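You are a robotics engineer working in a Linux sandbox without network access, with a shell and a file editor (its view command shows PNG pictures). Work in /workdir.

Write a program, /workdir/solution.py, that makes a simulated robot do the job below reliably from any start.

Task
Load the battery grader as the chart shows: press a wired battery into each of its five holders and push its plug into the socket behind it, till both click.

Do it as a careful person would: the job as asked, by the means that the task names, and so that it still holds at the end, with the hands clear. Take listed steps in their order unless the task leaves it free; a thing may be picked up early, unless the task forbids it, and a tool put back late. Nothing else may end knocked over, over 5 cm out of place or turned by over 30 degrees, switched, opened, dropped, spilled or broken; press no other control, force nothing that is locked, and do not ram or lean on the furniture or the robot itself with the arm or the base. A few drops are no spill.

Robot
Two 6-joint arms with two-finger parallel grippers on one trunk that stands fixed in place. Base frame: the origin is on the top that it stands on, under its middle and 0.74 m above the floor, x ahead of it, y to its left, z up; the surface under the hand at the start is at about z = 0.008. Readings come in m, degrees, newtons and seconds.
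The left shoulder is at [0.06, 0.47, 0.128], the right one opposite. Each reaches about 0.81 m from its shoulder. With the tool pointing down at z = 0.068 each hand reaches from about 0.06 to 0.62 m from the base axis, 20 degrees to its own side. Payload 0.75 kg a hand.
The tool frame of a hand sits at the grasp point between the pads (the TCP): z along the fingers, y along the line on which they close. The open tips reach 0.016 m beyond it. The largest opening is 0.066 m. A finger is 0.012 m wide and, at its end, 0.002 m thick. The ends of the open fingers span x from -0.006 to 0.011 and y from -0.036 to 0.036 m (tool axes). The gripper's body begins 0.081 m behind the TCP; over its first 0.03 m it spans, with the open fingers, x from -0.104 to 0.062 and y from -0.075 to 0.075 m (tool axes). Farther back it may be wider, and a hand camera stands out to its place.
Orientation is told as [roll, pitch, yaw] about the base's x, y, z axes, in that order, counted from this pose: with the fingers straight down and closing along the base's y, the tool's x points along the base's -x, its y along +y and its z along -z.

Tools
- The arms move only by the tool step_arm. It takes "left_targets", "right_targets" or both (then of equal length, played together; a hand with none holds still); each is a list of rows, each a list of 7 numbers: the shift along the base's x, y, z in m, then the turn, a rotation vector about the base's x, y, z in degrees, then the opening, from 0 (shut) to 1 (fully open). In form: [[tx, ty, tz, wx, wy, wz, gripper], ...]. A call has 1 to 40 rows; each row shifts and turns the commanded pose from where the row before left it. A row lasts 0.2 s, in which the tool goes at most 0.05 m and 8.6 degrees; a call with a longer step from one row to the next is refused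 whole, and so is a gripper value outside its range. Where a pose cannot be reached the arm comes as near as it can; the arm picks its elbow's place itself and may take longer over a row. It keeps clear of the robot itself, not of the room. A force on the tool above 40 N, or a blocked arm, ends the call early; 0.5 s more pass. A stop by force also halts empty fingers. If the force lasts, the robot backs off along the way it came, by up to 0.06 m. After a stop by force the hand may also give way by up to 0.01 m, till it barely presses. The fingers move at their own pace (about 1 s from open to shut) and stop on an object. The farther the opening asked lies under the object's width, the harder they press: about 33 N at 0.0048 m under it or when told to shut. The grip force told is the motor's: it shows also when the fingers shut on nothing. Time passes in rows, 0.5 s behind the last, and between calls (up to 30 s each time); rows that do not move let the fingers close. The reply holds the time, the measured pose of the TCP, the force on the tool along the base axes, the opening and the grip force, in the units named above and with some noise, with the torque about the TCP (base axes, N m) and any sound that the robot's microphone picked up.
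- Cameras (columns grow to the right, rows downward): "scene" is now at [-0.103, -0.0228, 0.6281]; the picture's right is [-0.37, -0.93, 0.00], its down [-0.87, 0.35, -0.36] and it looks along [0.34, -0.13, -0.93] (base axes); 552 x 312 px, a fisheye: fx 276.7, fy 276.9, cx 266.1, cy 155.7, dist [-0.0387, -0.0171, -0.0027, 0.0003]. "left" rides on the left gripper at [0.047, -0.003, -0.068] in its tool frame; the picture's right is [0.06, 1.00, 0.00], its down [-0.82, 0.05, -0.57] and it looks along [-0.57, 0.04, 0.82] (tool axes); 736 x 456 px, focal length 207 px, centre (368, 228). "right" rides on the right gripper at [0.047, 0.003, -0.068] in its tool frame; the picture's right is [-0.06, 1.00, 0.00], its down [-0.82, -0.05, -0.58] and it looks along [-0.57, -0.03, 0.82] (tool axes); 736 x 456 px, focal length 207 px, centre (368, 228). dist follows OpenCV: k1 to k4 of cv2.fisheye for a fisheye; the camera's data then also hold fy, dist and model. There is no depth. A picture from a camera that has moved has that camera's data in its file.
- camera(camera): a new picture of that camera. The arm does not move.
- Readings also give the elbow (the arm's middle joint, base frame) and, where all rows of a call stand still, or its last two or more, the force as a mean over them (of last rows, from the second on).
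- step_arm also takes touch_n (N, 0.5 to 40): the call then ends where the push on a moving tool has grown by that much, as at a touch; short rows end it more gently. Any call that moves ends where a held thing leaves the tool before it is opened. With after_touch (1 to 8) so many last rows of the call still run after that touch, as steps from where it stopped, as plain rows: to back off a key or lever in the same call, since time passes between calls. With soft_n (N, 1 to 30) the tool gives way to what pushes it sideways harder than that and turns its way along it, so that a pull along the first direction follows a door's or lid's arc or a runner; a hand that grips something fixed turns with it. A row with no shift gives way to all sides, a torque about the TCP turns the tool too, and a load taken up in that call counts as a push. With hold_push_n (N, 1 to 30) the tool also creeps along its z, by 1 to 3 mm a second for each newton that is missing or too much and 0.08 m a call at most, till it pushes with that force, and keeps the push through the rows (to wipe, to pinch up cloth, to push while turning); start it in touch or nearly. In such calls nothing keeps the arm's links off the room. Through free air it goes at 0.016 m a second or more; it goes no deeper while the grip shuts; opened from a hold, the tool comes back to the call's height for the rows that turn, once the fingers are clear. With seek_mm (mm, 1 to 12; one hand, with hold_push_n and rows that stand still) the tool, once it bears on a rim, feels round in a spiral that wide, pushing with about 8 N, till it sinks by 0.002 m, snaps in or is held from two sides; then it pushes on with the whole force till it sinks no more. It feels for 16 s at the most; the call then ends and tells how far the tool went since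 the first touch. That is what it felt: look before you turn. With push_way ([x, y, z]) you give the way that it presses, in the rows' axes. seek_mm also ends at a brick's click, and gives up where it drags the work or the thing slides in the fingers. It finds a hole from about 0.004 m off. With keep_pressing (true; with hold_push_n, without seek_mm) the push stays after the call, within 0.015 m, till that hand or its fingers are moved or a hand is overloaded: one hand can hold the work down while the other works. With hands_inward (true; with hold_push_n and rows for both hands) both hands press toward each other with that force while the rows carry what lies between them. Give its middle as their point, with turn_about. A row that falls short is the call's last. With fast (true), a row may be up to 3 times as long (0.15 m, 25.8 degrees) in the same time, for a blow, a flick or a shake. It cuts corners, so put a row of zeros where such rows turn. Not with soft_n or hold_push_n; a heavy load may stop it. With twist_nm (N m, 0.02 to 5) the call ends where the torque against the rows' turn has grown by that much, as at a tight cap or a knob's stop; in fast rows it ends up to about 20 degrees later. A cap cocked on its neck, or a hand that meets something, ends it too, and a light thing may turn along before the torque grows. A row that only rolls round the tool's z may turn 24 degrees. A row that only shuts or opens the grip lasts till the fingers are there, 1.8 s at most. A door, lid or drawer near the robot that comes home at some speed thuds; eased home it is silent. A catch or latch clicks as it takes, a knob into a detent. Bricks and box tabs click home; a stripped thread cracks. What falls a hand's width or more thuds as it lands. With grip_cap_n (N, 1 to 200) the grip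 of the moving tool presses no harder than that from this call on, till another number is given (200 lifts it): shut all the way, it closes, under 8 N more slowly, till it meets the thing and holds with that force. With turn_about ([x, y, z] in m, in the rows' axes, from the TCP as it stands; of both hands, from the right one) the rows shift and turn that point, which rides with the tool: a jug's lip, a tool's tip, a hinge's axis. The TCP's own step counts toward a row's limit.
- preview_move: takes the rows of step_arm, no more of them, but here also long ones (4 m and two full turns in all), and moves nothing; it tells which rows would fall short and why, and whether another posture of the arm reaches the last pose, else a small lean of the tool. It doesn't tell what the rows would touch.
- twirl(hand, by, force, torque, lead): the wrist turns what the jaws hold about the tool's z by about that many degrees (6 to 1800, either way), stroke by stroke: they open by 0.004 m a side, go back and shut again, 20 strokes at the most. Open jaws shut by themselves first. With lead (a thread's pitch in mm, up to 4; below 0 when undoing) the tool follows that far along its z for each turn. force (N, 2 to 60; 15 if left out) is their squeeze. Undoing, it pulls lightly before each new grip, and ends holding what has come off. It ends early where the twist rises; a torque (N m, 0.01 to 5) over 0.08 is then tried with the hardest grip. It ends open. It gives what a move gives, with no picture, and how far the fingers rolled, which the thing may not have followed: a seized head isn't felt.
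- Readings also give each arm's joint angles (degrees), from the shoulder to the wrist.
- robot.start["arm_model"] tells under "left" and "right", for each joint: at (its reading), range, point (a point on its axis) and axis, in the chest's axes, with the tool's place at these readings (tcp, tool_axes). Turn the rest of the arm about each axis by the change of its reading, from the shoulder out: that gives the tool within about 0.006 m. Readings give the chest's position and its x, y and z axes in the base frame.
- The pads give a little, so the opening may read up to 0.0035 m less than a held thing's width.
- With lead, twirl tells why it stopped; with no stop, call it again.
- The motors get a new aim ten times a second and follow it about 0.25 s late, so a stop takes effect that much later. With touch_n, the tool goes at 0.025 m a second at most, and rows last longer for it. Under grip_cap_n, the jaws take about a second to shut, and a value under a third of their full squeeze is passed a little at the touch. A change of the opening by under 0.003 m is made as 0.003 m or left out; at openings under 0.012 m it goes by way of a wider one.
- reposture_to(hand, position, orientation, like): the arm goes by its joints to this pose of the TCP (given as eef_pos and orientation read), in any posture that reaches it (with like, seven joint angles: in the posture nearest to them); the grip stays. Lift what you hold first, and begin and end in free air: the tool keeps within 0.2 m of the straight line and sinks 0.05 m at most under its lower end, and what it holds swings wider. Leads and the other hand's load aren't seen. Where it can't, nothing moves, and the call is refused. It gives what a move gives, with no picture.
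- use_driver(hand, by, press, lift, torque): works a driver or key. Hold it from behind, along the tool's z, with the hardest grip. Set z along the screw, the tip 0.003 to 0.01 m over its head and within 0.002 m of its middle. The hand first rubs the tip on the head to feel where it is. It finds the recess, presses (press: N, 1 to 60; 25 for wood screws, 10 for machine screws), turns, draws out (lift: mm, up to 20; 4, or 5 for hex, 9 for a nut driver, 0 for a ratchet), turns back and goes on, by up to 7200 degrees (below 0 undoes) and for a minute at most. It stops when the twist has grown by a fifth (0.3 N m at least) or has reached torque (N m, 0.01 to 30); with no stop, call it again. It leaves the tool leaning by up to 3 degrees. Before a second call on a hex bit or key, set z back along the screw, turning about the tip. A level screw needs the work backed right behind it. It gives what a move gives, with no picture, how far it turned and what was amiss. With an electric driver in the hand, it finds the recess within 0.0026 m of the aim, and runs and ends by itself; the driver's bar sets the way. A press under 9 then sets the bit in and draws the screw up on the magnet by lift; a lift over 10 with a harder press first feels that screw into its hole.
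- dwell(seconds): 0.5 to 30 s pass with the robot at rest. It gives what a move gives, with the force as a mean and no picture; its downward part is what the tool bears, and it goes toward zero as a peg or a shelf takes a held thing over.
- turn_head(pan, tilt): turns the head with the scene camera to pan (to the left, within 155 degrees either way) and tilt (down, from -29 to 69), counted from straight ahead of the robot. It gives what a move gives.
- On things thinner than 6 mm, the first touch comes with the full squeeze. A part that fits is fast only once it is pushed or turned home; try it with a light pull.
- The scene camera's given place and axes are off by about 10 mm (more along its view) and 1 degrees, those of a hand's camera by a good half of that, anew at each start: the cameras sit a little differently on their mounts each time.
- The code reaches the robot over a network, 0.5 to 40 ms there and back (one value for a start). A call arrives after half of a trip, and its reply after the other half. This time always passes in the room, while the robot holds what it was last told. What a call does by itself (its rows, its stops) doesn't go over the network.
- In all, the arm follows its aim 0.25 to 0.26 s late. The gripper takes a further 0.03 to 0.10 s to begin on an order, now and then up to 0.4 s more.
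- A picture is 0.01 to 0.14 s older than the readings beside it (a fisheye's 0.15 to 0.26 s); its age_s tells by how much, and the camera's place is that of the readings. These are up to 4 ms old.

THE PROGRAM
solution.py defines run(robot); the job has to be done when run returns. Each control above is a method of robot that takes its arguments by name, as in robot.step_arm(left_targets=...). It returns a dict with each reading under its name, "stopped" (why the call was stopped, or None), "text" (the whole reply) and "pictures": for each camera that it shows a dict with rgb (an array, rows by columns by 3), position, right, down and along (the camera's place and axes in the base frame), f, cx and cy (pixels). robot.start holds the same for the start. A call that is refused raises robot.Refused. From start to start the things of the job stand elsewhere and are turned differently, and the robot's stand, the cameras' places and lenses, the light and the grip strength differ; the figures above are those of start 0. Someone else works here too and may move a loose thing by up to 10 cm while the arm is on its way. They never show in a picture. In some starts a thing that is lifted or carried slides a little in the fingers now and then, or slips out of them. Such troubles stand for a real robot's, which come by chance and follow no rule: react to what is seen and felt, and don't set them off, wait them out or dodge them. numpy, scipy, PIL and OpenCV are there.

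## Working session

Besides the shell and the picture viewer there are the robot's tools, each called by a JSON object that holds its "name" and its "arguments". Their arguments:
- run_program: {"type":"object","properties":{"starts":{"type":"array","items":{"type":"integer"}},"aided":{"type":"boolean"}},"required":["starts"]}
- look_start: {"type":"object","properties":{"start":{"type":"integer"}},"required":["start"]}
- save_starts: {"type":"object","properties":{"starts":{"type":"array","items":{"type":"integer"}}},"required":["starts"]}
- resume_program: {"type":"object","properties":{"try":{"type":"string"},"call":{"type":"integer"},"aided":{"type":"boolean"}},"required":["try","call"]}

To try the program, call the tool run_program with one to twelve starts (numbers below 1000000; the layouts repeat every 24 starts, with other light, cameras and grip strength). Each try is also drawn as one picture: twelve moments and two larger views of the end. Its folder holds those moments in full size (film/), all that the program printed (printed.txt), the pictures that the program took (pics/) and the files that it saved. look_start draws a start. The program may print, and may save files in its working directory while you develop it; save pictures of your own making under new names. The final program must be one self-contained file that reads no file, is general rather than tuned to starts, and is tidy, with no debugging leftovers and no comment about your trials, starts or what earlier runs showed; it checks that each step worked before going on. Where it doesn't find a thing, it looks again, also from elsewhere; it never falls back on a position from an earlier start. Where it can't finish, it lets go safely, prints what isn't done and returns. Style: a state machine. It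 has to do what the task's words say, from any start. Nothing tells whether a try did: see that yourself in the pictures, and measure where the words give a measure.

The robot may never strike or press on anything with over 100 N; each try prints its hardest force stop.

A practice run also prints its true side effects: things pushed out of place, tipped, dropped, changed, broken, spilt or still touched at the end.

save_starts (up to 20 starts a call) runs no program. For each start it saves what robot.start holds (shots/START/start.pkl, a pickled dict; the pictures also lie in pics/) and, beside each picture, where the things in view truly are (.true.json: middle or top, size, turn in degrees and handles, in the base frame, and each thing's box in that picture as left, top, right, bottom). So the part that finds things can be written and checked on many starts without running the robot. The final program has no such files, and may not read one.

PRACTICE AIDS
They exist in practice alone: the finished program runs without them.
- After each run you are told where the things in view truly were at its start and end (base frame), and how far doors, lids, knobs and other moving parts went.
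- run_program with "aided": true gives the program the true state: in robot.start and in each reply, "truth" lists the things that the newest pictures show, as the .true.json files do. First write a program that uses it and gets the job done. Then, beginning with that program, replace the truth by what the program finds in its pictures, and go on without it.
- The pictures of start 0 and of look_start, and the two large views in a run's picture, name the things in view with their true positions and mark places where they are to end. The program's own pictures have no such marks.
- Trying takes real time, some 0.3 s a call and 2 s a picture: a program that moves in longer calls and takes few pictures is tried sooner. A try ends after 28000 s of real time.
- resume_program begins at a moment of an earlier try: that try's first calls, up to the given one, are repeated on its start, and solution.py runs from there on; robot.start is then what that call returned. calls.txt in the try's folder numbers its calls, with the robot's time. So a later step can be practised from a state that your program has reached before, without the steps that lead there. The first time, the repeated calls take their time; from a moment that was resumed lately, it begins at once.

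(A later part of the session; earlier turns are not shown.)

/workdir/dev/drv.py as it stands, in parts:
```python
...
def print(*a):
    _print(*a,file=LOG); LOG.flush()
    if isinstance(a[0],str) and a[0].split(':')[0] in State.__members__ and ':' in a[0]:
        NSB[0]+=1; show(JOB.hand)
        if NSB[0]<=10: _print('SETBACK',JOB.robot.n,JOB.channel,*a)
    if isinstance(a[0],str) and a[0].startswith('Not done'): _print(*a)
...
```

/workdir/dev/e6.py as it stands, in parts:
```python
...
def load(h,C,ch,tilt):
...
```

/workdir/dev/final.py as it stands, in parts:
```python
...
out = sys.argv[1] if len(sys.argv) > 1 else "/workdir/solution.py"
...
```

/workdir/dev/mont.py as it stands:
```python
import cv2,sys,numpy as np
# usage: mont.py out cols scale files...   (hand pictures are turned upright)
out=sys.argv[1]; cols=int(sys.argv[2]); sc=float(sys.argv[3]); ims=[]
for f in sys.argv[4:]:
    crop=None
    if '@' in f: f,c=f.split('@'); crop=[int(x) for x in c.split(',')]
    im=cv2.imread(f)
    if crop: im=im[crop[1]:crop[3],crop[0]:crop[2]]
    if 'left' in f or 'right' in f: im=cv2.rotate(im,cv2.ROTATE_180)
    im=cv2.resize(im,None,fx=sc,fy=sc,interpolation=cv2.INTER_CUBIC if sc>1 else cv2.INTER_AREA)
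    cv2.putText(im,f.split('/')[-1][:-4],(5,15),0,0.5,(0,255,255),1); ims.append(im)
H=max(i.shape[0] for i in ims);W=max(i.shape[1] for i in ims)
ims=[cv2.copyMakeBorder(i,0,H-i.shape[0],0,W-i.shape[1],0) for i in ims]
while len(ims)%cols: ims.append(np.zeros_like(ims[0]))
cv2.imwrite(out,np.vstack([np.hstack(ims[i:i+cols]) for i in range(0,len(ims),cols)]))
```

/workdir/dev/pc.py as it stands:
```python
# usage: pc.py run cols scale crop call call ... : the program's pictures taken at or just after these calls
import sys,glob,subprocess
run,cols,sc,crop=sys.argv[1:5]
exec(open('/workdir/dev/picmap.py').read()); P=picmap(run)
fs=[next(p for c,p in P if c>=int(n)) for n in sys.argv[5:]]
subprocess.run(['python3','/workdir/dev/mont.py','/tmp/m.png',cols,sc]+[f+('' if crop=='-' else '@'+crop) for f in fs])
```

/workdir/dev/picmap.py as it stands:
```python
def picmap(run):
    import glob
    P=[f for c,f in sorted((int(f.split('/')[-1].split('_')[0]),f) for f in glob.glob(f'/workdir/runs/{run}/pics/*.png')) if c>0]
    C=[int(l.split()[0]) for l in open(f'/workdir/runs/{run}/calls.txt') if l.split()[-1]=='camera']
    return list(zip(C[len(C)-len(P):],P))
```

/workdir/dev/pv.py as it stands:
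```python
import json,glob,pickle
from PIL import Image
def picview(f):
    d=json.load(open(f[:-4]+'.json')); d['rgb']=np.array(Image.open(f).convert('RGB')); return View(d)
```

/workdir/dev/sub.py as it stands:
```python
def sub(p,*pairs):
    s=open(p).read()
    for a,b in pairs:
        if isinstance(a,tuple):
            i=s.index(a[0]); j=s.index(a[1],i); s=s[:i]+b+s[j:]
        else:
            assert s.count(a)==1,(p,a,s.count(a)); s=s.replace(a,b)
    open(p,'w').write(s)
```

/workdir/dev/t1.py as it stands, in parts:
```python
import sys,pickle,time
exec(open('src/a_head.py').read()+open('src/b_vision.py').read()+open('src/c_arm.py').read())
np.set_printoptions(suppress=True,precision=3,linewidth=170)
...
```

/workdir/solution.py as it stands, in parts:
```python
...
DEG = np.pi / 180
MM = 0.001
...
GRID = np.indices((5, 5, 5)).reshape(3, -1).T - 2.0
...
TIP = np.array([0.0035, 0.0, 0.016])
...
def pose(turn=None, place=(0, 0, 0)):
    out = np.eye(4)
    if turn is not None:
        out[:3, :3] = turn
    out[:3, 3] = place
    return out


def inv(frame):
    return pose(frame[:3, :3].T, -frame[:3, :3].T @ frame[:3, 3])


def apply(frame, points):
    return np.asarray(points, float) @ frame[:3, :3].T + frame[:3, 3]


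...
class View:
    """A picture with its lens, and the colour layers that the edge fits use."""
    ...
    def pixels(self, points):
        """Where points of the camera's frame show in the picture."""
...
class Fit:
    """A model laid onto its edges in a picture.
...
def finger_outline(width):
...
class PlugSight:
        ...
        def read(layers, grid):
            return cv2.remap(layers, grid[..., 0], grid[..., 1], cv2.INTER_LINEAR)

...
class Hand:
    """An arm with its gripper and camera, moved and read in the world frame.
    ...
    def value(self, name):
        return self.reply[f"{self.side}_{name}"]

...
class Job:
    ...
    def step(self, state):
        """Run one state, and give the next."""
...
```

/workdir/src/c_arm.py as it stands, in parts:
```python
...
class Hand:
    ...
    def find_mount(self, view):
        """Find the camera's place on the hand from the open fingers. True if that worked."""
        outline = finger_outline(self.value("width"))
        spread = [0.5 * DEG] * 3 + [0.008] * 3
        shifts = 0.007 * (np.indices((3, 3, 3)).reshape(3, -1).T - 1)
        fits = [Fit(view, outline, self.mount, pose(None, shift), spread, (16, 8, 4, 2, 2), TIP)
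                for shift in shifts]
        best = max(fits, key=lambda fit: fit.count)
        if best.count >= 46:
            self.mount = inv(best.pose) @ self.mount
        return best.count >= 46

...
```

{"name": "save_starts", "arguments": {"starts": [360001,360002,360003,360004,360007,360008,360009,360010,360011,360012,360013,360014,360015,360017,360018,360019,360020,360021,360022,360000]}}

```text
shots/360001: start.pkl, pics/000_scene.true.json, pics/000_right.true.json, pics/000_left.true.json
shots/360002: start.pkl, pics/000_scene.true.json, pics/000_right.true.json, pics/000_left.true.json
shots/360003: start.pkl, pics/000_scene.true.json, pics/000_right.true.json, pics/000_left.true.json
shots/360004: start.pkl, pics/000_scene.true.json, pics/000_right.true.json, pics/000_left.true.json
shots/360007: start.pkl, pics/000_scene.true.json, pics/000_right.true.json, pics/000_left.true.json
shots/360008: start.pkl, pics/000_scene.true.json, pics/000_right.true.json, pics/000_left.true.json
shots/360009: start.pkl, pics/000_scene.true.json, pics/000_right.true.json, pics/000_left.true.json
shots/360010: start.pkl, pics/000_scene.true.json, pics/000_right.true.json, pics/000_left.true.json
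shots/360011: start.pkl, pics/000_scene.true.json, pics/000_right.true.json, pics/000_left.true.json
shots/360012: start.pkl, pics/000_scene.true.json, pics/000_right.true.json, pics/000_left.true.json
shots/360013: start.pkl, pics/000_scene.true.json, pics/000_right.true.json, pics/000_left.true.json
shots/360014: start.pkl, pics/000_scene.true.json, pics/000_right.true.json, pics/000_left.true.json
shots/360015: start.pkl, pics/000_scene.true.json, pics/000_right.true.json, pics/000_left.true.json
shots/360017: start.pkl, pics/000_scene.true.json, pics/000_right.true.json, pics/000_left.true.json
shots/360018: start.pkl, pics/000_scene.true.json, pics/000_right.true.json, pics/000_left.true.json
shots/360019: start.pkl, pics/000_scene.true.json, pics/000_right.true.json, pics/000_left.true.json
shots/360020: start.pkl, pics/000_scene.true.json, pics/000_right.true.json, pics/000_left.true.json
shots/360021: start.pkl, pics/000_scene.true.json, pics/000_right.true.json, pics/000_left.true.json
shots/360022: start.pkl, pics/000_scene.true.json, pics/000_right.true.json, pics/000_left.true.json
shots/360000: start.pkl, pics/000_scene.true.json, pics/000_right.true.json, pics/000_left.true.json
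```

{"name": "save_starts", "arguments": {"starts": [360025,360026,360027,360028,360031,360032,360033,360034,360035,360036,360037,360038,360039,360041,360042,360043,360044,360045,360046,360024]}}

```text
shots/360025: start.pkl, pics/000_scene.true.json, pics/000_right.true.json, pics/000_left.true.json
shots/360026: start.pkl, pics/000_scene.true.json, pics/000_right.true.json, pics/000_left.true.json
shots/360027: start.pkl, pics/000_scene.true.json, pics/000_right.true.json, pics/000_left.true.json
shots/360028: start.pkl, pics/000_scene.true.json, pics/000_right.true.json, pics/000_left.true.json
shots/360031: start.pkl, pics/000_scene.true.json, pics/000_right.true.json, pics/000_left.true.json
shots/360032: start.pkl, pics/000_scene.true.json, pics/000_right.true.json, pics/000_left.true.json
shots/360033: start.pkl, pics/000_scene.true.json, pics/000_right.true.json, pics/000_left.true.json
shots/360034: start.pkl, pics/000_scene.true.json, pics/000_right.true.json, pics/000_left.true.json
shots/360035: start.pkl, pics/000_scene.true.json, pics/000_right.true.json, pics/000_left.true.json
shots/360036: start.pkl, pics/000_scene.true.json, pics/000_right.true.json, pics/000_left.true.json
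shots/360037: start.pkl, pics/000_scene.true.json, pics/000_right.true.json, pics/000_left.true.json
shots/360038: start.pkl, pics/000_scene.true.json, pics/000_right.true.json, pics/000_left.true.json
shots/360039: start.pkl, pics/000_scene.true.json, pics/000_right.true.json, pics/000_left.true.json
shots/360041: start.pkl, pics/000_scene.true.json, pics/000_right.true.json, pics/000_left.true.json
shots/360042: start.pkl, pics/000_scene.true.json, pics/000_right.true.json, pics/000_left.true.json
shots/360043: start.pkl, pics/000_scene.true.json, pics/000_right.true.json, pics/000_left.true.json
shots/360044: start.pkl, pics/000_scene.true.json, pics/000_right.true.json, pics/000_left.true.json
shots/360045: start.pkl, pics/000_scene.true.json, pics/000_right.true.json, pics/000_left.true.json
shots/360046: start.pkl, pics/000_scene.true.json, pics/000_right.true.json, pics/000_left.true.json
shots/360024: start.pkl, pics/000_scene.true.json, pics/000_right.true.json, pics/000_left.true.json
```

```bash
cd /workdir; time OMP_NUM_THREADS=1 python3 dev/screen.py; python3 - <<'E'
import pickle,numpy as np
C=pickle.load(open('/workdir/dev/screen.pkl','rb'))
m=[o[s]['mount'] for o in C.values() if o['row'] is not None for s in ('left','right')]
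print(np.unique(m,return_counts=True))
m=[o[s]['good'] for o in C.values() if o['row'] is not None for s in ('left','right')]
print(np.unique(m,return_counts=True))
for n in C:
    if C[n].get('cells')!=5: print(n,C[n]['row'],[tuple(map(float,c)) for c in C[n].get('cellsb',[])])
E
```

```text
146 starts; no row: []
cells != 5: [(240030, 6), (918, 7), (240007, 4), (6, 7), (929, 4), (360037, 4), (360019, 4), (360017, 4)]
low mount 44:360007/7l 47:7/7l 48:15/15r 48:20/20r 48:913/1r 48:932/20l
low good 0:360007/7l 1:937/1l 2:9/9l 2:360021/21r 3:938/2l 4:7/7l
high off 18.1:934/22r 17.9:240105/9l 17.7:360020/20l 17.5:240088/16r 17.3:15/15r 16.8:240029/5l
high st 1.011:240064/16l 1.011:240096/0l 1.009:240078/6r 1.005:240005/5l 1:0/0l 1:240120/0l 0.996:720029/5l 0.994:936/0l 0.992:240119/23l 0.991:240047/23l
high err 8.1:913/1l 7.7:360025/1l 7.6:907/19l 7.4:360019/19l 7:360001/1l 6.8:360043/19l
low cnt 83:360043/19l 88:931/19l 93:360004/4l 95:907/19l 97:914/2l 97:240016/16l
dark 101:240101/5l 107.333:240081/9r 123.333:915/3r 129:905/17l 129.333:240081/9l 135:240101/5r
bright 233:3/3l 230.667:240143/23r 230.333:23/23r 229.333:14/14r 228.333:906/18l 227.667:927/15r
blue cast 1.186:908/20l 1.124:360038/14r 1.079:920/8r 1.057:360043/19l 1.056:240096/0l 1.056:240102/6l
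red cast 0.764:18/18l 0.774:240014/14l 0.785:19/19r 0.788:240077/5r 0.812:240005/5l 0.812:18/18r
low sharp 0.249:360002/2r 0.268:360020/20l 0.269:910/22r 0.273:917/5l 0.274:9/9r 0.274:926/14r
high noise 1.82:360014/14r 1.8:240143/23r 1.79:9/9l 1.78:927/15l 1.77:935/23r 1.75:240120/0l
low f 207:0/0l 207:0/0r 207:1/1l 207:1/1r 207:2/2l 207:2/2r
high f 207:0/0l 207:0/0r 207:1/1l 207:1/1r 207:2/2l 207:2/2r
hand row missing: 58 of 292
near: [(0.111, 360045), (0.116, 360021), (0.123, 21), (0.124, 909)]
(array([44, 47, 48, 49, 50, 51, 52, 53, 54, 55, 56]), array([ 1,  1,  7, 12, 13, 11, 22, 63, 58, 47, 57]))
(array([ 0,  1,  2,  3,  4,  5,  6,  7,  8,  9, 10, 11, 12, 13, 14, 15, 16,
       17, 18, 19, 23]), array([ 1,  1,  2,  1,  6,  6, 10, 18, 25, 23, 41, 39, 38, 34, 26,  7,  9,
        2,  1,  1,  1]))
240030 [0.333 0.061] [(0.155, -0.105), (0.165, 0.355), (0.247, -0.171), (0.377, 0.289), (0.199, 0.513), (0.203, -0.599)]
918 [0.349 0.068] [(0.169, -0.098), (0.263, -0.164), (0.179, 0.36), (0.395, 0.296), (0.213, 0.52), (0.213, -0.592), (0.019, -0.592)]
240007 [ 0.182 -0.101] [(0.126, -0.295), (0.232, -0.423), (0.21, 0.271), (0.078, 0.135)]
6 [0.342 0.08 ] [(0.164, -0.086), (0.172, 0.374), (0.256, -0.15), (0.386, 0.308), (0.204, 0.534), (0.216, -0.58), (0.32, -0.58)]
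929 [ 0.337 -0.033] [(0.217, 0.259), (0.161, 0.331), (0.287, 0.285), (0.317, -0.417)]
360037 [ 0.291 -0.071] [(0.165, -0.279), (0.225, -0.463), (0.273, 0.181), (0.243, 0.321)]
360019 [ 0.268 -0.082] [(0.232, 0.126), (0.204, 0.272), (0.264, -0.412), (0.312, 0.338)]
360017 [ 0.328 -0.03 ] [(0.15, 0.334), (0.278, 0.288), (0.206, 0.262), (0.31, -0.412)]
real	1m11.082s
user	2m16.928s
sys	0m2.209s
```

```bash
cd /workdir; cat > /tmp/t3.py <<'E'
exec(open('/workdir/solution.py').read())
exec(open('/workdir/dev/pv.py').read())
class R: pass
ims=[]
for n,side in ((360007,'left'),(937,'left'),(9,'left'),(360021,'right')):
    r=R(); r.start=pickle.load(open(f'/workdir/shots/{n}/start.pkl','rb'))
    h=Hand(r,side); w=View(r.start['pictures'][side])
    outline=finger_outline(h.value('width'))
    for shifts in (0.007*(np.indices((3,3,3)).reshape(3,-1).T-1),0.005*GRID):
        import time; t=time.time()
        fits=[Fit(w,outline,h.mount,pose(None,sh),[0.5*DEG]*3+[0.008]*3,(16,8,4,2,2),TIP) for sh in shifts]
        best=max(fits,key=lambda f:f.count)
        print(n,sorted([f.count for f in fits])[::-1][:12],(best.step[3:]/MM).round(1),(best.pose[:3,3]/MM).round(1),(best.step[:3]/DEG).round(2),round(time.time()-t,1))
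    seen=inv(h.mount)@best.pose
    im=cv2.resize(w.rgb[...,::-1].copy(),None,fx=2.4,fy=2.4,interpolation=cv2.INTER_CUBIC)
    for E,col in ((outline(0),(0,0,255)),(best.matched,(0,255,0))):
        for p in w.pixels(apply(seen,E[:,:3])): cv2.circle(im,tuple(((p+0.5)*2.4).astype(int)),2,col,-1)
    ims.append(im[300:740,520:1260])
cv2.imwrite('/tmp/m.png',np.vstack([np.hstack(ims[:2]),np.hstack(ims[2:])]))
E
python3 /tmp/t3.py
```

```text
360007 [44, 44, 44, 43, 42, 41, 41, 35, 34, 34, 34, 33] [ 1.6 -4.4  9.8] [-5.3  2.7  9.7] [ 0.34 -0.28 -0.02] 0.1
360007 [44, 44, 44, 44, 44, 44, 44, 44, 44, 44, 43, 43] [4.6 7.6 4.8] [-5.3  2.7  9.7] [ 0.33 -0.28 -0.02] 0.5
937 [54, 38, 37, 37, 37, 37, 37, 37, 36, 35, 31, 31] [ 6.9 -2.9 -6.8] [ 13.9  -2.9 -13.9] [ 0.03 -0.1   0.29] 0.1
937 [54, 54, 54, 53, 53, 53, 53, 53, 37, 37, 37, 37] [ 3.9  2.1 -3.8] [ 13.9  -2.9 -13.9] [ 0.01 -0.1   0.28] 0.5
9 [53, 52, 37, 37, 36, 36, 36, 35, 23, 23, 22, 16] [ 7.3  2.1 -3.4] [ 14.3   2.1 -10.4] [ 0.09 -0.05  0.13] 0.1
9 [53, 53, 53, 53, 53, 53, 52, 52, 38, 38, 38, 38] [ 4.3  7.1 -0.4] [ 14.3   2.1 -10.4] [ 0.09 -0.05  0.13] 0.5
360021 [50, 48, 39, 39, 39, 39, 38, 20, 19, 18, 16, 15] [ 2.7  0.2 -3.2] [ -4.3   0.2 -10.2] [-0.13 -0.1   0.07] 0.1
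360021 [50, 50, 50, 49, 49, 49, 49, 49, 40, 39, 39, 39] [ 5.7  0.2 -0.2] [ -4.3   0.2 -10.2] [-0.13 -0.11  0.08] 0.5
```

View /tmp/m.png

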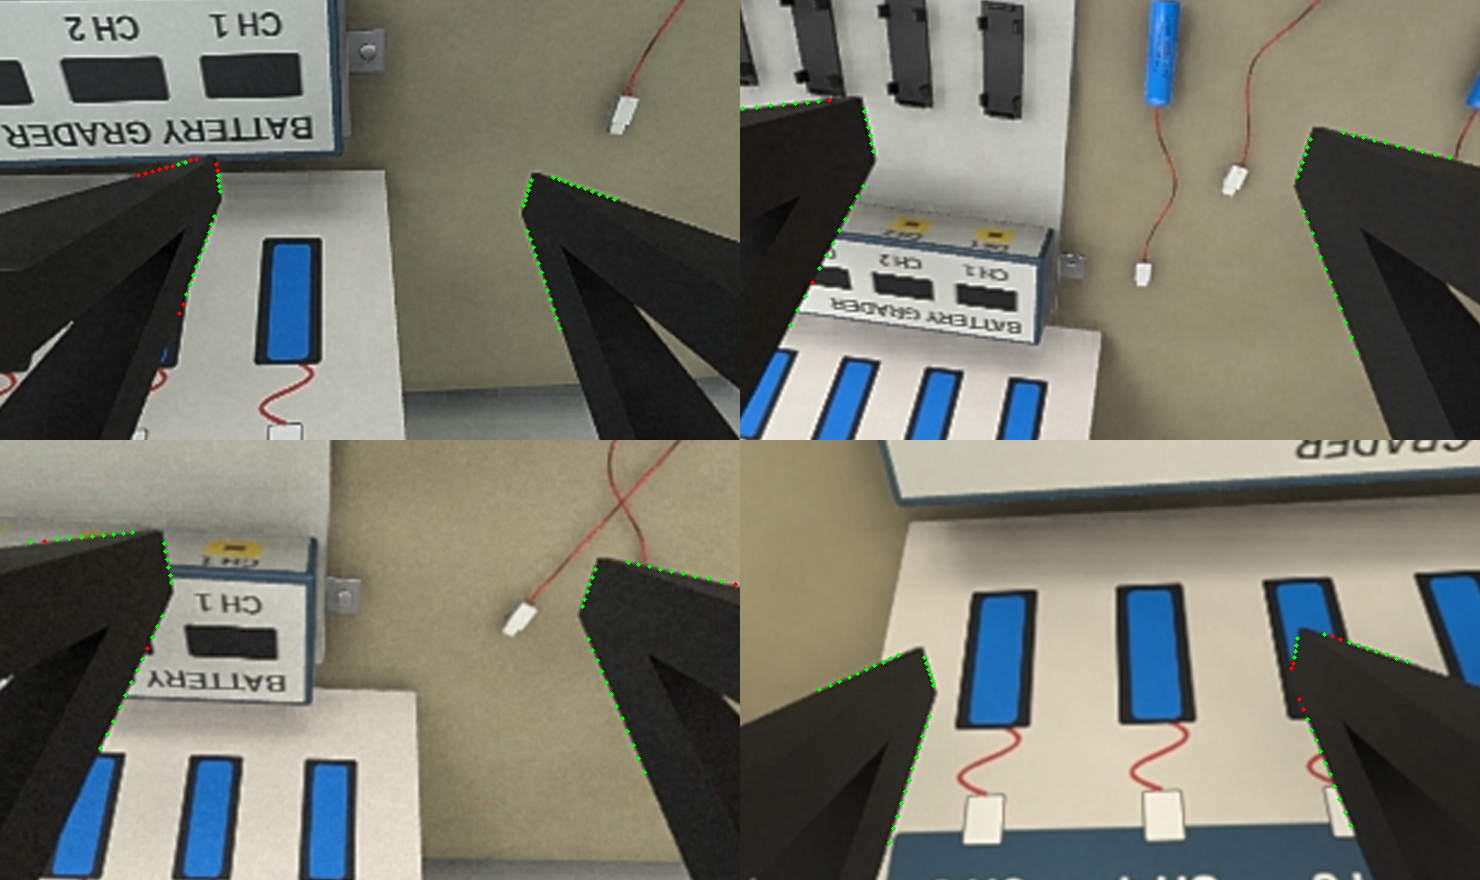

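```bash
cd /workdir; python3 - <<'E'
exec(open("dev/sub.py").read())
sub('src/c_arm.py',
 ("""        shifts = 0.007 * (np.indices((3, 3, 3)).reshape(3, -1).T - 1)
        fits = [Fit(view, outline, self.mount, pose(None, shift), spread, (16, 8, 4, 2, 2), TIP)
                for shift in shifts]
""","""        fits = [Fit(view, outline, self.mount, pose(None, shift), spread, (16, 8, 4, 2, 2), TIP)
                for shift in 0.007 * GRID]
"""))
E
python3 dev/final.py | tail -3
cat > /tmp/t4.py <<'E'
import glob,pickle,numpy as np
A={};B={}
exec(open('/workdir/bak/final_v2.py').read(),A); exec(open('/workdir/solution.py').read(),B)
class R: pass
def one(d):
    r=R(); r.start=pickle.load(open(d+'/start.pkl','rb')); out=[]
    for side in ('left','right'):
        m=[]
        for M in (A,B):
            h=M['Hand'](r,side); m0=h.mount; ok=h.find_mount(M['View'](r.start['pictures'][side])); m.append((ok,h.mount))
        tip=[A['apply'](A['inv'](x[1]),A['TIP']) for x in m]
        out.append((round(float(np.linalg.norm(tip[0]-tip[1]))*1e3,2),round(float(np.degrees(np.linalg.norm(A['between'](m[0][1],m[1][1])[:3]))),2),d.split('/')[-1],side,m[0][0],m[1][0],*((m[1][1][:3,3]-m0[:3,3])*1e3).round(1).tolist()))
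    return out
from multiprocessing import Pool
with Pool(2) as p: L=sum(p.map(one,glob.glob('/workdir/shots/*')),[])
for l in sorted(L)[-5:]: print(l)
for l in sorted(L,key=lambda l:l[1])[-4:]: print(l)
print([l for l in L if not l[5]]); a=np.array([l[6:] for l in L]); print(a.min(0),a.max(0),a.std(0))
E
time OMP_NUM_THREADS=1 python3 /tmp/t4.py
```

```text
undefined: set()
attributes never read: set()
2082 lines; over 120: 0 over 130: 0 max 120
(0.05, 0.04, '917', 'left', True, True, -2.4, 1.7, -14.7)
(0.05, 0.05, '906', 'right', True, True, 4.8, 2.4, 5.1)
(0.06, 0.02, '913', 'right', True, True, -4.0, -5.0, 5.1)
(0.06, 0.03, '360044', 'right', True, True, 3.0, -2.3, -8.8)
(0.08, 0.05, '924', 'right', True, True, -1.9, 6.1, 0.2)
(0.04, 0.05, '360046', 'right', True, True, -3.4, -5.5, -5.3)
(0.03, 0.05, '16', 'left', True, True, -5.2, 0.7, -2.1)
(0.02, 0.06, '240071', 'left', True, True, 5.6, -2.4, -4.1)
(0.04, 0.09, '240136', 'right', True, True, 2.6, -2.9, 6.8)
[(0.0, 0.0, '360007', 'left', False, False, 0.0, 0.0, 0.0)]
[-14.4  -8.4 -14.7] [ 9.9  9.7 18.6] [5.01469982 3.41045053 6.14116078]
real	1m38.308s
user	3m5.978s
sys	0m1.961s
```

```bash
cd /workdir; cp solution.py bak/final_v3.py
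```

```text
(no output)
```

{"name": "run_program", "arguments": {"starts": [720029,240064,240096,240078,240005,240101,240081,360007,360045]}}

```text
start 720029: the program ran to its end; ended at 793 s after 769 calls; force stops 0; side effects: none; picture: runs/092_start720029/film.png
truly, at the start (base frame, m): red battery lead middle [0.345, 0.331, 0.003]; wired battery middle [0.245, 0.332, 0.009], turned -94.0 degrees; white lead plug middle [0.424, 0.318, 0.004], turned -94.0 degrees; red battery lead middle [0.39, 0.27, 0.003]; wired battery middle [0.29, 0.267, 0.009], turned -83.0 degrees; white lead plug middle [0.468, 0.288, 0.004], turned -83.0 degrees; red battery lead middle [0.307, 0.158, 0.003]; wired battery middle [0.232, 0.091, 0.009], turned -53.0 degrees; white lead plug middle [0.376, 0.199, 0.004], turned -53.0 degrees; red battery lead middle [0.279, -0.335, 0.003]; wired battery middle [0.192, -0.285, 0.009], turned -114.0 degrees; white lead plug middle [0.355, -0.36, 0.004], turned -114.0 degrees; red battery lead middle [0.318, -0.431, 0.003]; wired battery middle [0.219, -0.449, 0.009], turned -85.0 degrees; white lead plug middle [0.398, -0.433, 0.004], turned -85.0 degrees; loading chart middle [0.669, -0.08, 0.133], turned -90.0 degrees
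truly, at the end (base frame, m): red battery lead middle [0.401, 0.069, 0.021]; wired battery middle [0.329, 0.052, 0.021], turned -90.0 degrees; white lead plug middle [0.45, 0.052, 0.034], turned -90.0 degrees; red battery lead middle [0.406, -0.028, 0.021]; wired battery middle [0.33, -0.014, 0.021], turned -90.0 degrees; white lead plug middle [0.45, -0.014, 0.034], turned -90.0 degrees; red battery lead middle [0.401, -0.063, 0.021]; wired battery middle [0.329, -0.08, 0.021], turned -90.0 degrees; white lead plug middle [0.45, -0.08, 0.034], turned -90.0 degrees; red battery lead middle [0.4, -0.164, 0.022]; wired battery middle [0.329, -0.146, 0.021], turned -90.0 degrees; white lead plug middle [0.45, -0.146, 0.034], turned -90.0 degrees; red battery lead middle [0.405, -0.197, 0.021]; wired battery middle [0.329, -0.212, 0.021], turned -90.0 degrees; white lead plug middle [0.45, -0.212, 0.034], turned -90.0 degrees
TOUCH_PANEL: the plug does not get to the panel

start 240064: the program ran to its end; ended at 804 s after 776 calls; force stops 0; side effects: none; picture: runs/092_start240064/film.png
truly, at the start (base frame, m): red battery lead middle [0.248, 0.295, 0.003]; wired battery middle [0.153, 0.265, 0.009], turned -76.0 degrees; white lead plug middle [0.327, 0.308, 0.004], turned -76.0 degrees; red battery lead middle [0.454, 0.193, 0.003]; wired battery middle [0.372, 0.251, 0.009], turned -120.0 degrees; white lead plug middle [0.528, 0.161, 0.004], turned -120.0 degrees; red battery lead middle [0.284, 0.21, 0.006]; wired battery middle [0.235, 0.209, 0.009], turned 10.0 degrees; white lead plug middle [0.35, 0.161, 0.004], turned -116.0 degrees; red battery lead middle [0.331, -0.328, 0.003]; wired battery middle [0.231, -0.318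, 0.009], turned -91.0 degrees; white lead plug middle [0.411, -0.32, 0.004], turned -91.0 degrees; red battery lead middle [0.332, -0.438, 0.003]; wired battery middle [0.232, -0.445, 0.009], turned -91.0 degrees; white lead plug middle [0.412, -0.449, 0.004], turned -91.0 degrees; loading chart middle [0.653, -0.101, 0.133], turned -90.0 degrees
truly, at the end (base frame, m): red battery lead middle [0.401, 0.002, 0.023]; wired battery middle [0.33, -0.014, 0.021], turned -90.0 degrees; white lead plug middle [0.45, -0.014, 0.034], turned -90.0 degrees; red battery lead middle [0.403, -0.096, 0.021]; wired battery middle [0.329, -0.08, 0.022], turned -90.0 degrees; white lead plug middle [0.45, -0.08, 0.034], turned -90.0 degrees; red battery lead middle [0.391, 0.054, 0.033]; wired battery middle [0.33, 0.052, 0.021], turned -90.0 degrees; white lead plug middle [0.45, 0.052, 0.034], turned -90.0 degrees; red battery lead middle [0.4, -0.164, 0.022]; wired battery middle [0.329, -0.146, 0.021], turned -90.0 degrees; white lead plug middle [0.45, -0.146, 0.034], turned -90.0 degrees; red battery lead middle [0.404, -0.197, 0.022]; wired battery middle [0.329, -0.212, 0.021], turned -90.0 degrees; white lead plug middle [0.45, -0.212, 0.034], turned -90.0 degrees

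start 240096: the program ran to its end; ended at 909 s after 874 calls; force stops 1, the hardest at 42 N; side effects: none; picture: runs/092_start240096/film.png
truly, at the start (base frame, m): red battery lead middle [0.414, 0.308, 0.003]; wired battery middle [0.315, 0.32, 0.009], turned -101.0 degrees; white lead plug middle [0.491, 0.286, 0.004], turned -101.0 degrees; red battery lead middle [0.394, 0.238, 0.003]; wired battery middle [0.296, 0.263, 0.009], turned -99.0 degrees; white lead plug middle [0.474, 0.236, 0.004], turned -99.0 degrees; red battery lead middle [0.24, 0.18, 0.003]; wired battery middle [0.147, 0.142, 0.009], turned -72.0 degrees; white lead plug middle [0.318, 0.197, 0.004], turned -72.0 degrees; red battery lead middle [0.464, -0.386, 0.003]; wired battery middle [0.364, -0.386, 0.009], turned -85.0 degrees; red battery lead middle [0.284, -0.376, 0.003]; wired battery middle [0.197, -0.326, 0.009], turned -125.0 degrees; white lead plug middle [0.344, -0.429, 0.004], turned -125.0 degrees; loading chart middle [0.658, -0.058, 0.133], turned -88.0 degrees
truly, at the end (base frame, m): red battery lead middle [0.401, 0.068, 0.022]; wired battery middle [0.33, 0.052, 0.021], turned -90.0 degrees; white lead plug middle [0.45, 0.052, 0.034], turned -90.0 degrees; red battery lead middle [0.405, -0.028, 0.021]; wired battery middle [0.329, -0.014, 0.021], turned -90.0 degrees; white lead plug middle [0.45, -0.014, 0.034], turned -90.0 degrees; red battery lead middle [0.401, -0.064, 0.021]; wired battery middle [0.33, -0.08, 0.022], turned -90.0 degrees; white lead plug middle [0.45, -0.08, 0.034], turned -90.0 degrees; wired battery middle [0.331, -0.212, 0.021], turned -90.0 degrees; white lead plug middle [0.45, -0.212, 0.034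], turned -90.0 degrees; red battery lead middle [0.405, -0.131, 0.021]; wired battery middle [0.33, -0.146, 0.021], turned -90.0 degrees; white lead plug middle [0.45, -0.146, 0.034], turned -90.0 degrees
PICK_PLUG: the fingers do not get around it
CHECK_PLUG: the plug is not seen in its socket

start 240078: the program ran to its end; ended at 1126 s after 1226 calls; force stops 0; side effects: none; picture: runs/092_start240078/film.png
truly, at the start (base frame, m): red battery lead middle [0.282, 0.477, 0.003]; wired battery middle [0.194, 0.524, 0.009], turned -122.0 degrees; white lead plug middle [0.346, 0.428, 0.004], turned -122.0 degrees; red battery lead middle [0.26, 0.355, 0.003]; wired battery middle [0.161, 0.365, 0.009], turned -90.0 degrees; white lead plug middle [0.34, 0.364, 0.004], turned -90.0 degrees; red battery lead middle [0.462, 0.345, 0.003]; wired battery middle [0.373, 0.297, 0.009], turned -66.0 degrees; white lead plug middle [0.538, 0.369, 0.004], turned -66.0 degrees; red battery lead middle [0.239, -0.143, 0.003]; wired battery middle [0.151, -0.095, 0.009], turned -121.0 degrees; white lead plug middle [0.306, -0.187, 0.004], turned -121.0 degrees; red battery lead middle [0.328, -0.214, 0.005]; wired battery middle [0.243, -0.16, 0.009], turned -122.0 degrees; white lead plug middle [0.396, -0.254, 0.004], turned -122.0 degrees; loading chart middle [0.668, 0.041, 0.133], turned -91.0 degrees
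truly, at the end (base frame, m): red battery lead middle [0.401, 0.218, 0.021]; wired battery middle [0.329, 0.202, 0.021], turned -90.0 degrees; white lead plug middle [0.45, 0.202, 0.034], turned -90.0 degrees; red battery lead middle [0.403, 0.121, 0.02]; wired battery middle [0.33, 0.136, 0.021], turned -90.0 degrees; white lead plug middle [0.45, 0.136, 0.034], turned -90.0 degrees; red battery lead middle [0.401, 0.087, 0.022]; wired battery middle [0.33, 0.07, 0.021], turned -90.0 degrees; white lead plug middle [0.45, 0.07, 0.034], turned -90.0 degrees; red battery lead middle [0.401, -0.001, 0.021]; wired battery middle [0.329, 0.004, 0.021], turned -90.0 degrees; white lead plug middle [0.449, 0.004, 0.034], turned -90.0 degrees; red battery lead middle [0.397, -0.067, 0.033]; wired battery middle [0.33, -0.062, 0.021], turned -90.0 degrees; white lead plug middle [0.45, -0.062, 0.034], turned -90.0 degrees

start 240005: the program ran to its end; ended at 759 s after 731 calls; force stops 0; side effects: none; picture: runs/092_start240005/film.png
truly, at the start (base frame, m): red battery lead middle [0.346, 0.331, 0.003]; wired battery middle [0.245, 0.332, 0.009], turned -94.0 degrees; white lead plug middle [0.424, 0.318, 0.004], turned -94.0 degrees; red battery lead middle [0.39, 0.27, 0.003]; wired battery middle [0.29, 0.267, 0.009], turned -83.0 degrees; red battery lead middle [0.307, 0.157, 0.003]; wired battery middle [0.232, 0.091, 0.009], turned -53.0 degrees; white lead plug middle [0.376, 0.198, 0.004], turned -53.0 degrees; red battery lead middle [0.279, -0.335, 0.003]; wired battery middle [0.192, -0.285, 0.009], turned -114.0 degrees; white lead plug middle [0.355, -0.36, 0.004], turned -114.0 degrees; red battery lead middle [0.318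, -0.431, 0.003]; wired battery middle [0.219, -0.449, 0.009], turned -85.0 degrees; white lead plug middle [0.398, -0.433, 0.004], turned -85.0 degrees; loading chart middle [0.669, -0.08, 0.133], turned -90.0 degrees
truly, at the end (base frame, m): red battery lead middle [0.401, 0.068, 0.021]; wired battery middle [0.329, 0.052, 0.021], turned -90.0 degrees; white lead plug middle [0.45, 0.052, 0.034], turned -90.0 degrees; red battery lead middle [0.403, -0.03, 0.021]; wired battery middle [0.329, -0.014, 0.021], turned -90.0 degrees; white lead plug middle [0.45, -0.014, 0.034], turned -90.0 degrees; red battery lead middle [0.401, -0.063, 0.022]; wired battery middle [0.329, -0.08, 0.022], turned -90.0 degrees; white lead plug middle [0.45, -0.08, 0.034], turned -90.0 degrees; red battery lead middle [0.401, -0.164, 0.023]; wired battery middle [0.331, -0.146, 0.021], turned -90.0 degrees; white lead plug middle [0.45, -0.146, 0.034], turned -90.0 degrees; red battery lead middle [0.404, -0.198, 0.021]; wired battery middle [0.329, -0.212, 0.021], turned -90.0 degrees; white lead plug middle [0.45, -0.212, 0.034], turned -90.0 degrees

start 240101: the program ran to its end; ended at 788 s after 766 calls; force stops 0; side effects: none; picture: runs/092_start240101/film.png
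truly, at the start (base frame, m): red battery lead middle [0.346, 0.331, 0.003]; wired battery middle [0.245, 0.332, 0.009], turned -94.0 degrees; white lead plug middle [0.424, 0.318, 0.004], turned -94.0 degrees; red battery lead middle [0.39, 0.27, 0.003]; wired battery middle [0.29, 0.267, 0.009], turned -83.0 degrees; white lead plug middle [0.468, 0.288, 0.004], turned -83.0 degrees; red battery lead middle [0.307, 0.157, 0.003]; wired battery middle [0.232, 0.091, 0.009], turned -53.0 degrees; white lead plug middle [0.376, 0.198, 0.004], turned -53.0 degrees; red battery lead middle [0.279, -0.335, 0.003]; wired battery middle [0.192, -0.285, 0.009], turned -114.0 degrees; white lead plug middle [0.355, -0.36, 0.004], turned -114.0 degrees; red battery lead middle [0.318, -0.431, 0.003]; wired battery middle [0.219, -0.449, 0.009], turned -85.0 degrees; white lead plug middle [0.398, -0.433, 0.004], turned -85.0 degrees; loading chart middle [0.669, -0.08, 0.133], turned -90.0 degrees
truly, at the end (base frame, m): red battery lead middle [0.402, 0.068, 0.021]; wired battery middle [0.331, 0.052, 0.021], turned -90.0 degrees; white lead plug middle [0.45, 0.052, 0.034], turned -90.0 degrees; red battery lead middle [0.405, -0.029, 0.021]; wired battery middle [0.33, -0.014, 0.021], turned -90.0 degrees; white lead plug middle [0.45, -0.014, 0.034], turned -90.0 degrees; red battery lead middle [0.401, -0.063, 0.022]; wired battery middle [0.33, -0.08, 0.021], turned -90.0 degrees; white lead plug middle [0.45, -0.08, 0.034], turned -90.0 degrees; red battery lead middle [0.401, -0.164, 0.021]; wired battery middle [0.33, -0.146, 0.021], turned -90.0 degrees; white lead plug middle [0.45, -0.146, 0.034], turned -90.0 degrees; red battery lead middle [0.406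, -0.198, 0.021]; wired battery middle [0.33, -0.212, 0.021], turned -90.0 degrees; white lead plug middle [0.45, -0.212, 0.034], turned -90.0 degrees
PICK_CELL: the fingers do not get around it

start 240081: the program ran to its end; ended at 821 s after 776 calls; force stops 0; side effects: none; picture: runs/092_start240081/film.png
truly, at the start (base frame, m): red battery lead middle [0.38, 0.262, 0.006]; wired battery middle [0.285, 0.301, 0.009], turned -105.0 degrees; white lead plug middle [0.454, 0.225, 0.004], turned -113.0 degrees; red battery lead middle [0.353, 0.264, 0.003]; wired battery middle [0.256, 0.24, 0.009], turned -71.0 degrees; white lead plug middle [0.425, 0.3, 0.004], turned -71.0 degrees; red battery lead middle [0.232, 0.204, 0.005]; wired battery middle [0.175, 0.156, 0.009], turned 8.0 degrees; white lead plug middle [0.315, 0.208, 0.004], turned -85.0 degrees; red battery lead middle [0.21, -0.311, 0.003]; wired battery middle [0.121, -0.265, 0.009], turned -112.0 degrees; white lead plug middle [0.287, -0.332, 0.004], turned -112.0 degrees; red battery lead middle [0.367, -0.399, 0.003]; wired battery middle [0.293, -0.467, 0.009], turned -53.0 degrees; white lead plug middle [0.436, -0.358, 0.004], turned -53.0 degrees; loading chart middle [0.608, -0.043, 0.133], turned -90.0 degrees
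truly, at the end (base frame, m): red battery lead middle [0.357, -0.079, 0.023]; wired battery middle [0.28, -0.08, 0.021], turned -90.0 degrees; white lead plug middle [0.4, -0.08, 0.034], turned -90.0 degrees; red battery lead middle [0.354, -0.03, 0.021]; wired battery middle [0.28, -0.014, 0.021], turned -90.0 degrees; white lead plug middle [0.4, -0.014, 0.034], turned -90.0 degrees; red battery lead middle [0.346, 0.055, 0.031]; wired battery middle [0.28, 0.052, 0.021], turned -90.0 degrees; white lead plug middle [0.4, 0.052, 0.034], turned -89.0 degrees; red battery lead middle [0.351, -0.164, 0.022]; wired battery middle [0.28, -0.146, 0.021], turned -90.0 degrees; white lead plug middle [0.4, -0.146, 0.034], turned -90.0 degrees; red battery lead middle [0.356, -0.198, 0.021]; wired battery middle [0.28, -0.212, 0.021], turned -90.0 degrees; white lead plug middle [0.4, -0.212, 0.034], turned -90.0 degrees

start 360007: the program ran to its end; ended at 875 s after 794 calls; force stops 0; side effects: none; picture: runs/092_start360007/film.png
truly, at the start (base frame, m): red battery lead middle [0.309, 0.29, 0.003]; wired battery middle [0.209, 0.295, 0.009], turned -97.0 degrees; white lead plug middle [0.387, 0.273, 0.004], turned -97.0 degrees; wired battery middle [0.019, 0.219, 0.009], turned -95.0 degrees; white lead plug middle [0.197, 0.203, 0.004], turned -95.0 degrees; red battery lead middle [0.17, 0.16, 0.003]; wired battery middle [0.069, 0.159, 0.009], turned -94.0 degrees; white lead plug middle [0.248, 0.146, 0.004], turned -94.0 degrees; wired battery middle [0.123, -0.273, 0.009], turned 95.0 degrees; red battery lead middle [0.327, -0.385, 0.003]; wired battery middle [0.228, -0.4, 0.009], turned -86.0 degrees; white lead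 plug middle [0.407, -0.389, 0.004], turned -86.0 degrees; loading chart middle [0.506, -0.09, 0.133], turned -91.0 degrees
truly, at the end (base frame, m): red battery lead middle [0.252, 0.068, 0.021]; wired battery middle [0.18, 0.052, 0.021], turned -90.0 degrees; white lead plug middle [0.3, 0.052, 0.034], turned -90.0 degrees; red battery lead middle [0.255, -0.029, 0.021]; wired battery middle [0.18, -0.014, 0.021], turned -90.0 degrees; white lead plug middle [0.3, -0.014, 0.034], turned -91.0 degrees; red battery lead middle [0.251, -0.063, 0.021]; wired battery middle [0.179, -0.08, 0.021], turned -90.0 degrees; white lead plug middle [0.3, -0.08, 0.034], turned -90.0 degrees; red battery lead middle [0.242, -0.194, 0.024]; wired battery middle [0.181, -0.212, 0.021], turned -90.0 degrees; white lead plug middle [0.3, -0.212, 0.034], turned -90.0 degrees; red battery lead middle [0.254, -0.131, 0.021]; wired battery middle [0.179, -0.146, 0.021], turned -90.0 degrees; white lead plug middle [0.3, -0.146, 0.034], turned -91.0 degrees; lanyard box middle [0.55, 0.66, 0.038], turned -92.0 degrees

start 360045: the program ran to its end; ended at 931 s after 901 calls; force stops 1, the hardest at 44 N; side effects: none; picture: runs/092_start360045/film.png
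truly, at the start (base frame, m): wired battery middle [-0.055, 0.268, 0.009], turned -74.0 degrees; red battery lead middle [0.113, 0.31, 0.003]; wired battery middle [0.02, 0.347, 0.009], turned -107.0 degrees; white lead plug middle [0.192, 0.296, 0.004], turned -107.0 degrees; wired battery middle [-0.017, 0.163, 0.009], turned -72.0 degrees; wired battery middle [-0.02, -0.171, 0.009], turned -114.0 degrees; white lead plug middle [0.145, -0.243, 0.004], turned -114.0 degrees; red battery lead middle [0.127, -0.265, 0.003]; wired battery middle [0.027, -0.26, 0.009], turned -88.0 degrees; white lead plug middle [0.206, -0.255, 0.004], turned -88.0 degrees; loading chart middle [0.453, -0.012, 0.133], turned -90.0 degrees
truly, at the end (base frame, m): red battery lead middle [0.202, 0.118, 0.021]; wired battery middle [0.13, 0.102, 0.022], turned -90.0 degrees; white lead plug middle [0.25, 0.102, 0.034], turned -90.0 degrees; red battery lead middle [0.207, 0.022, 0.021]; wired battery middle [0.131, 0.036, 0.021], turned -90.0 degrees; white lead plug middle [0.25, 0.036, 0.034], turned -90.0 degrees; red battery lead middle [0.202, -0.013, 0.022]; wired battery middle [0.131, -0.03, 0.021], turned -90.0 degrees; white lead plug middle [0.25, -0.03, 0.034], turned -90.0 degrees; red battery lead middle [0.201, -0.114, 0.021]; wired battery middle [0.13, -0.096, 0.021], turned -90.0 degrees; white lead plug middle [0.25, -0.096, 0.034], turned -90.0 degrees; red battery lead middle [0.202, -0.178, 0.021]; wired battery middle [0.13, -0.162, 0.021], turned -90.0 degrees; white lead plug middle [0.25, -0.162, 0.034], turned -90.0 degrees; lanyard box middle [0.5, 0.71, 0.038], turned -92.0 degrees
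PRESS_CELL: the battery did not click into its holder
```

View /workdir/runs/092_start240078/film.png

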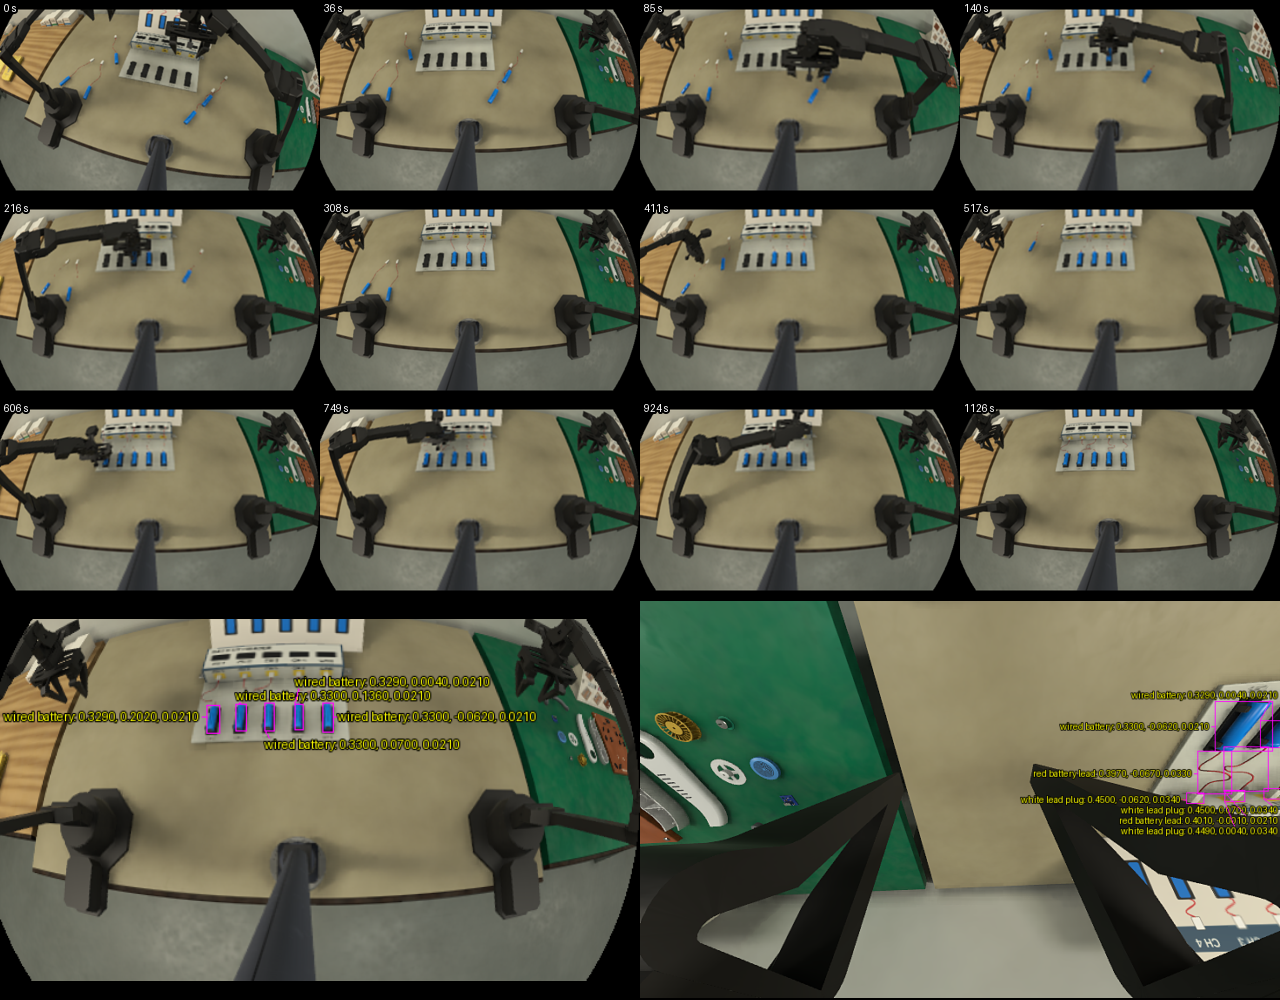

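```bash
cd /workdir; python3 - <<'E'
exec(open('/workdir/dev/picmap.py').read())
run='092_start240078'; P=dict(picmap(run)); s=''
for l in open(f'/workdir/runs/{run}/calls.txt'):
    n=int(l.split()[0]); k=l.split()[-1]
    if n%100==0: s+=f'\n{n} '
    s+={'step_arm':'.','preview_move':'p','turn_head':'h','reposture_to':'U'}.get(k) or P[n].split('_')[-1][0].upper()
print(s)
E
```

```text
..hS.L.L.L.L...R.R.R.R..hSp.Rp.Rp.Rp.Rp.Rp.Rp.Rp.Rp.Rp.R.p.Rp.Rp.Rp.Rp.Rp.Rp.Rp.Rp.Rp.R.p.Rp.Rp.Rp.
100 Rp.R..p.Lp.Lp.Lp.Lp.Lp.Lp.Lp.Lp.Lp.Lp.Lp.Lp.Lp.Lp.L..p.R.R.......R.R.................hSp.Rp.Rp.Rp.Rp
200 .Rp.Rp.Rp.Rp.Rp.Rp.Rp.Rp.Rp.Rp.R..p.L.L.......L.L................hSp.Rp.Rp.Rp.Rp.Rp.Rp.Rp.Rp.Rp.Rp.R
300 p.Rp.Rp.Rp.R.p.R..R.........R.R........................hSp.Rp.Rp.Rp.Rp.Rp.Rp.Rp.Rp.Rp.Rp.Rp.Rp.Rp.Rp
400 .R..pppppppppppp..L.........L..hSp.Rp.Rp.Rp.Rp.R.p.Rp.Rp.Rp.Rp.Rp.Rp.Rp.Rp.Rp.R..p.Lp.Lp.Lp.Lp.L.ppp
500 ppppppppp..L.........L..hSp.Rp.Rp.Rp.Rp.Rp.Rp.Rp.Rp.Rp.R..p.Lp.Lp.Lp.Lp.L.p.L...L.......L.L.........
600 ...........hSp.Rp.Rp.Rp.Rp.R.p.Rp.Rp.Rp.Rp.Rp.Rp.Rp.Rp.Rp.R..p.L..L.......L.L.................p.Lp.L
700 p.Lp.Lp.Lp..L..................p.Lp.Lp.Lp.Lp.Lp..L.L........L.............L........................p
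800 .Lp.Lp.Lp.Lp.Lp..L.....L..........L...............L........................p.Rp.R.p.Rp.Rp.Rp..R.....
900 ............p.Rp.R.p.Rp.Rp.Rp..R....R........R...............R........................p.Lp.L.p.Lp.Lp
1000 .Lp..L...L.......L..............L................L...............................p.Lp.Lp.Lp.Lp.Lp.Lp
1100 .Lp.L.p..L....L.......L..............L.......................p.Lp.Lp.Lp.Lp.Lp.Lp.Lp.Lp.Lp.Lp.Lp.L.p.
1200 Lp.Lp.Lp.L..p.Rp.R.p.Rp.R..
```

```bash
cd /workdir; python3 dev/pc.py 092_start240078 3 0.66 - 612 615 621 624 631 637 643 646 655
```

```text
(no output)
```

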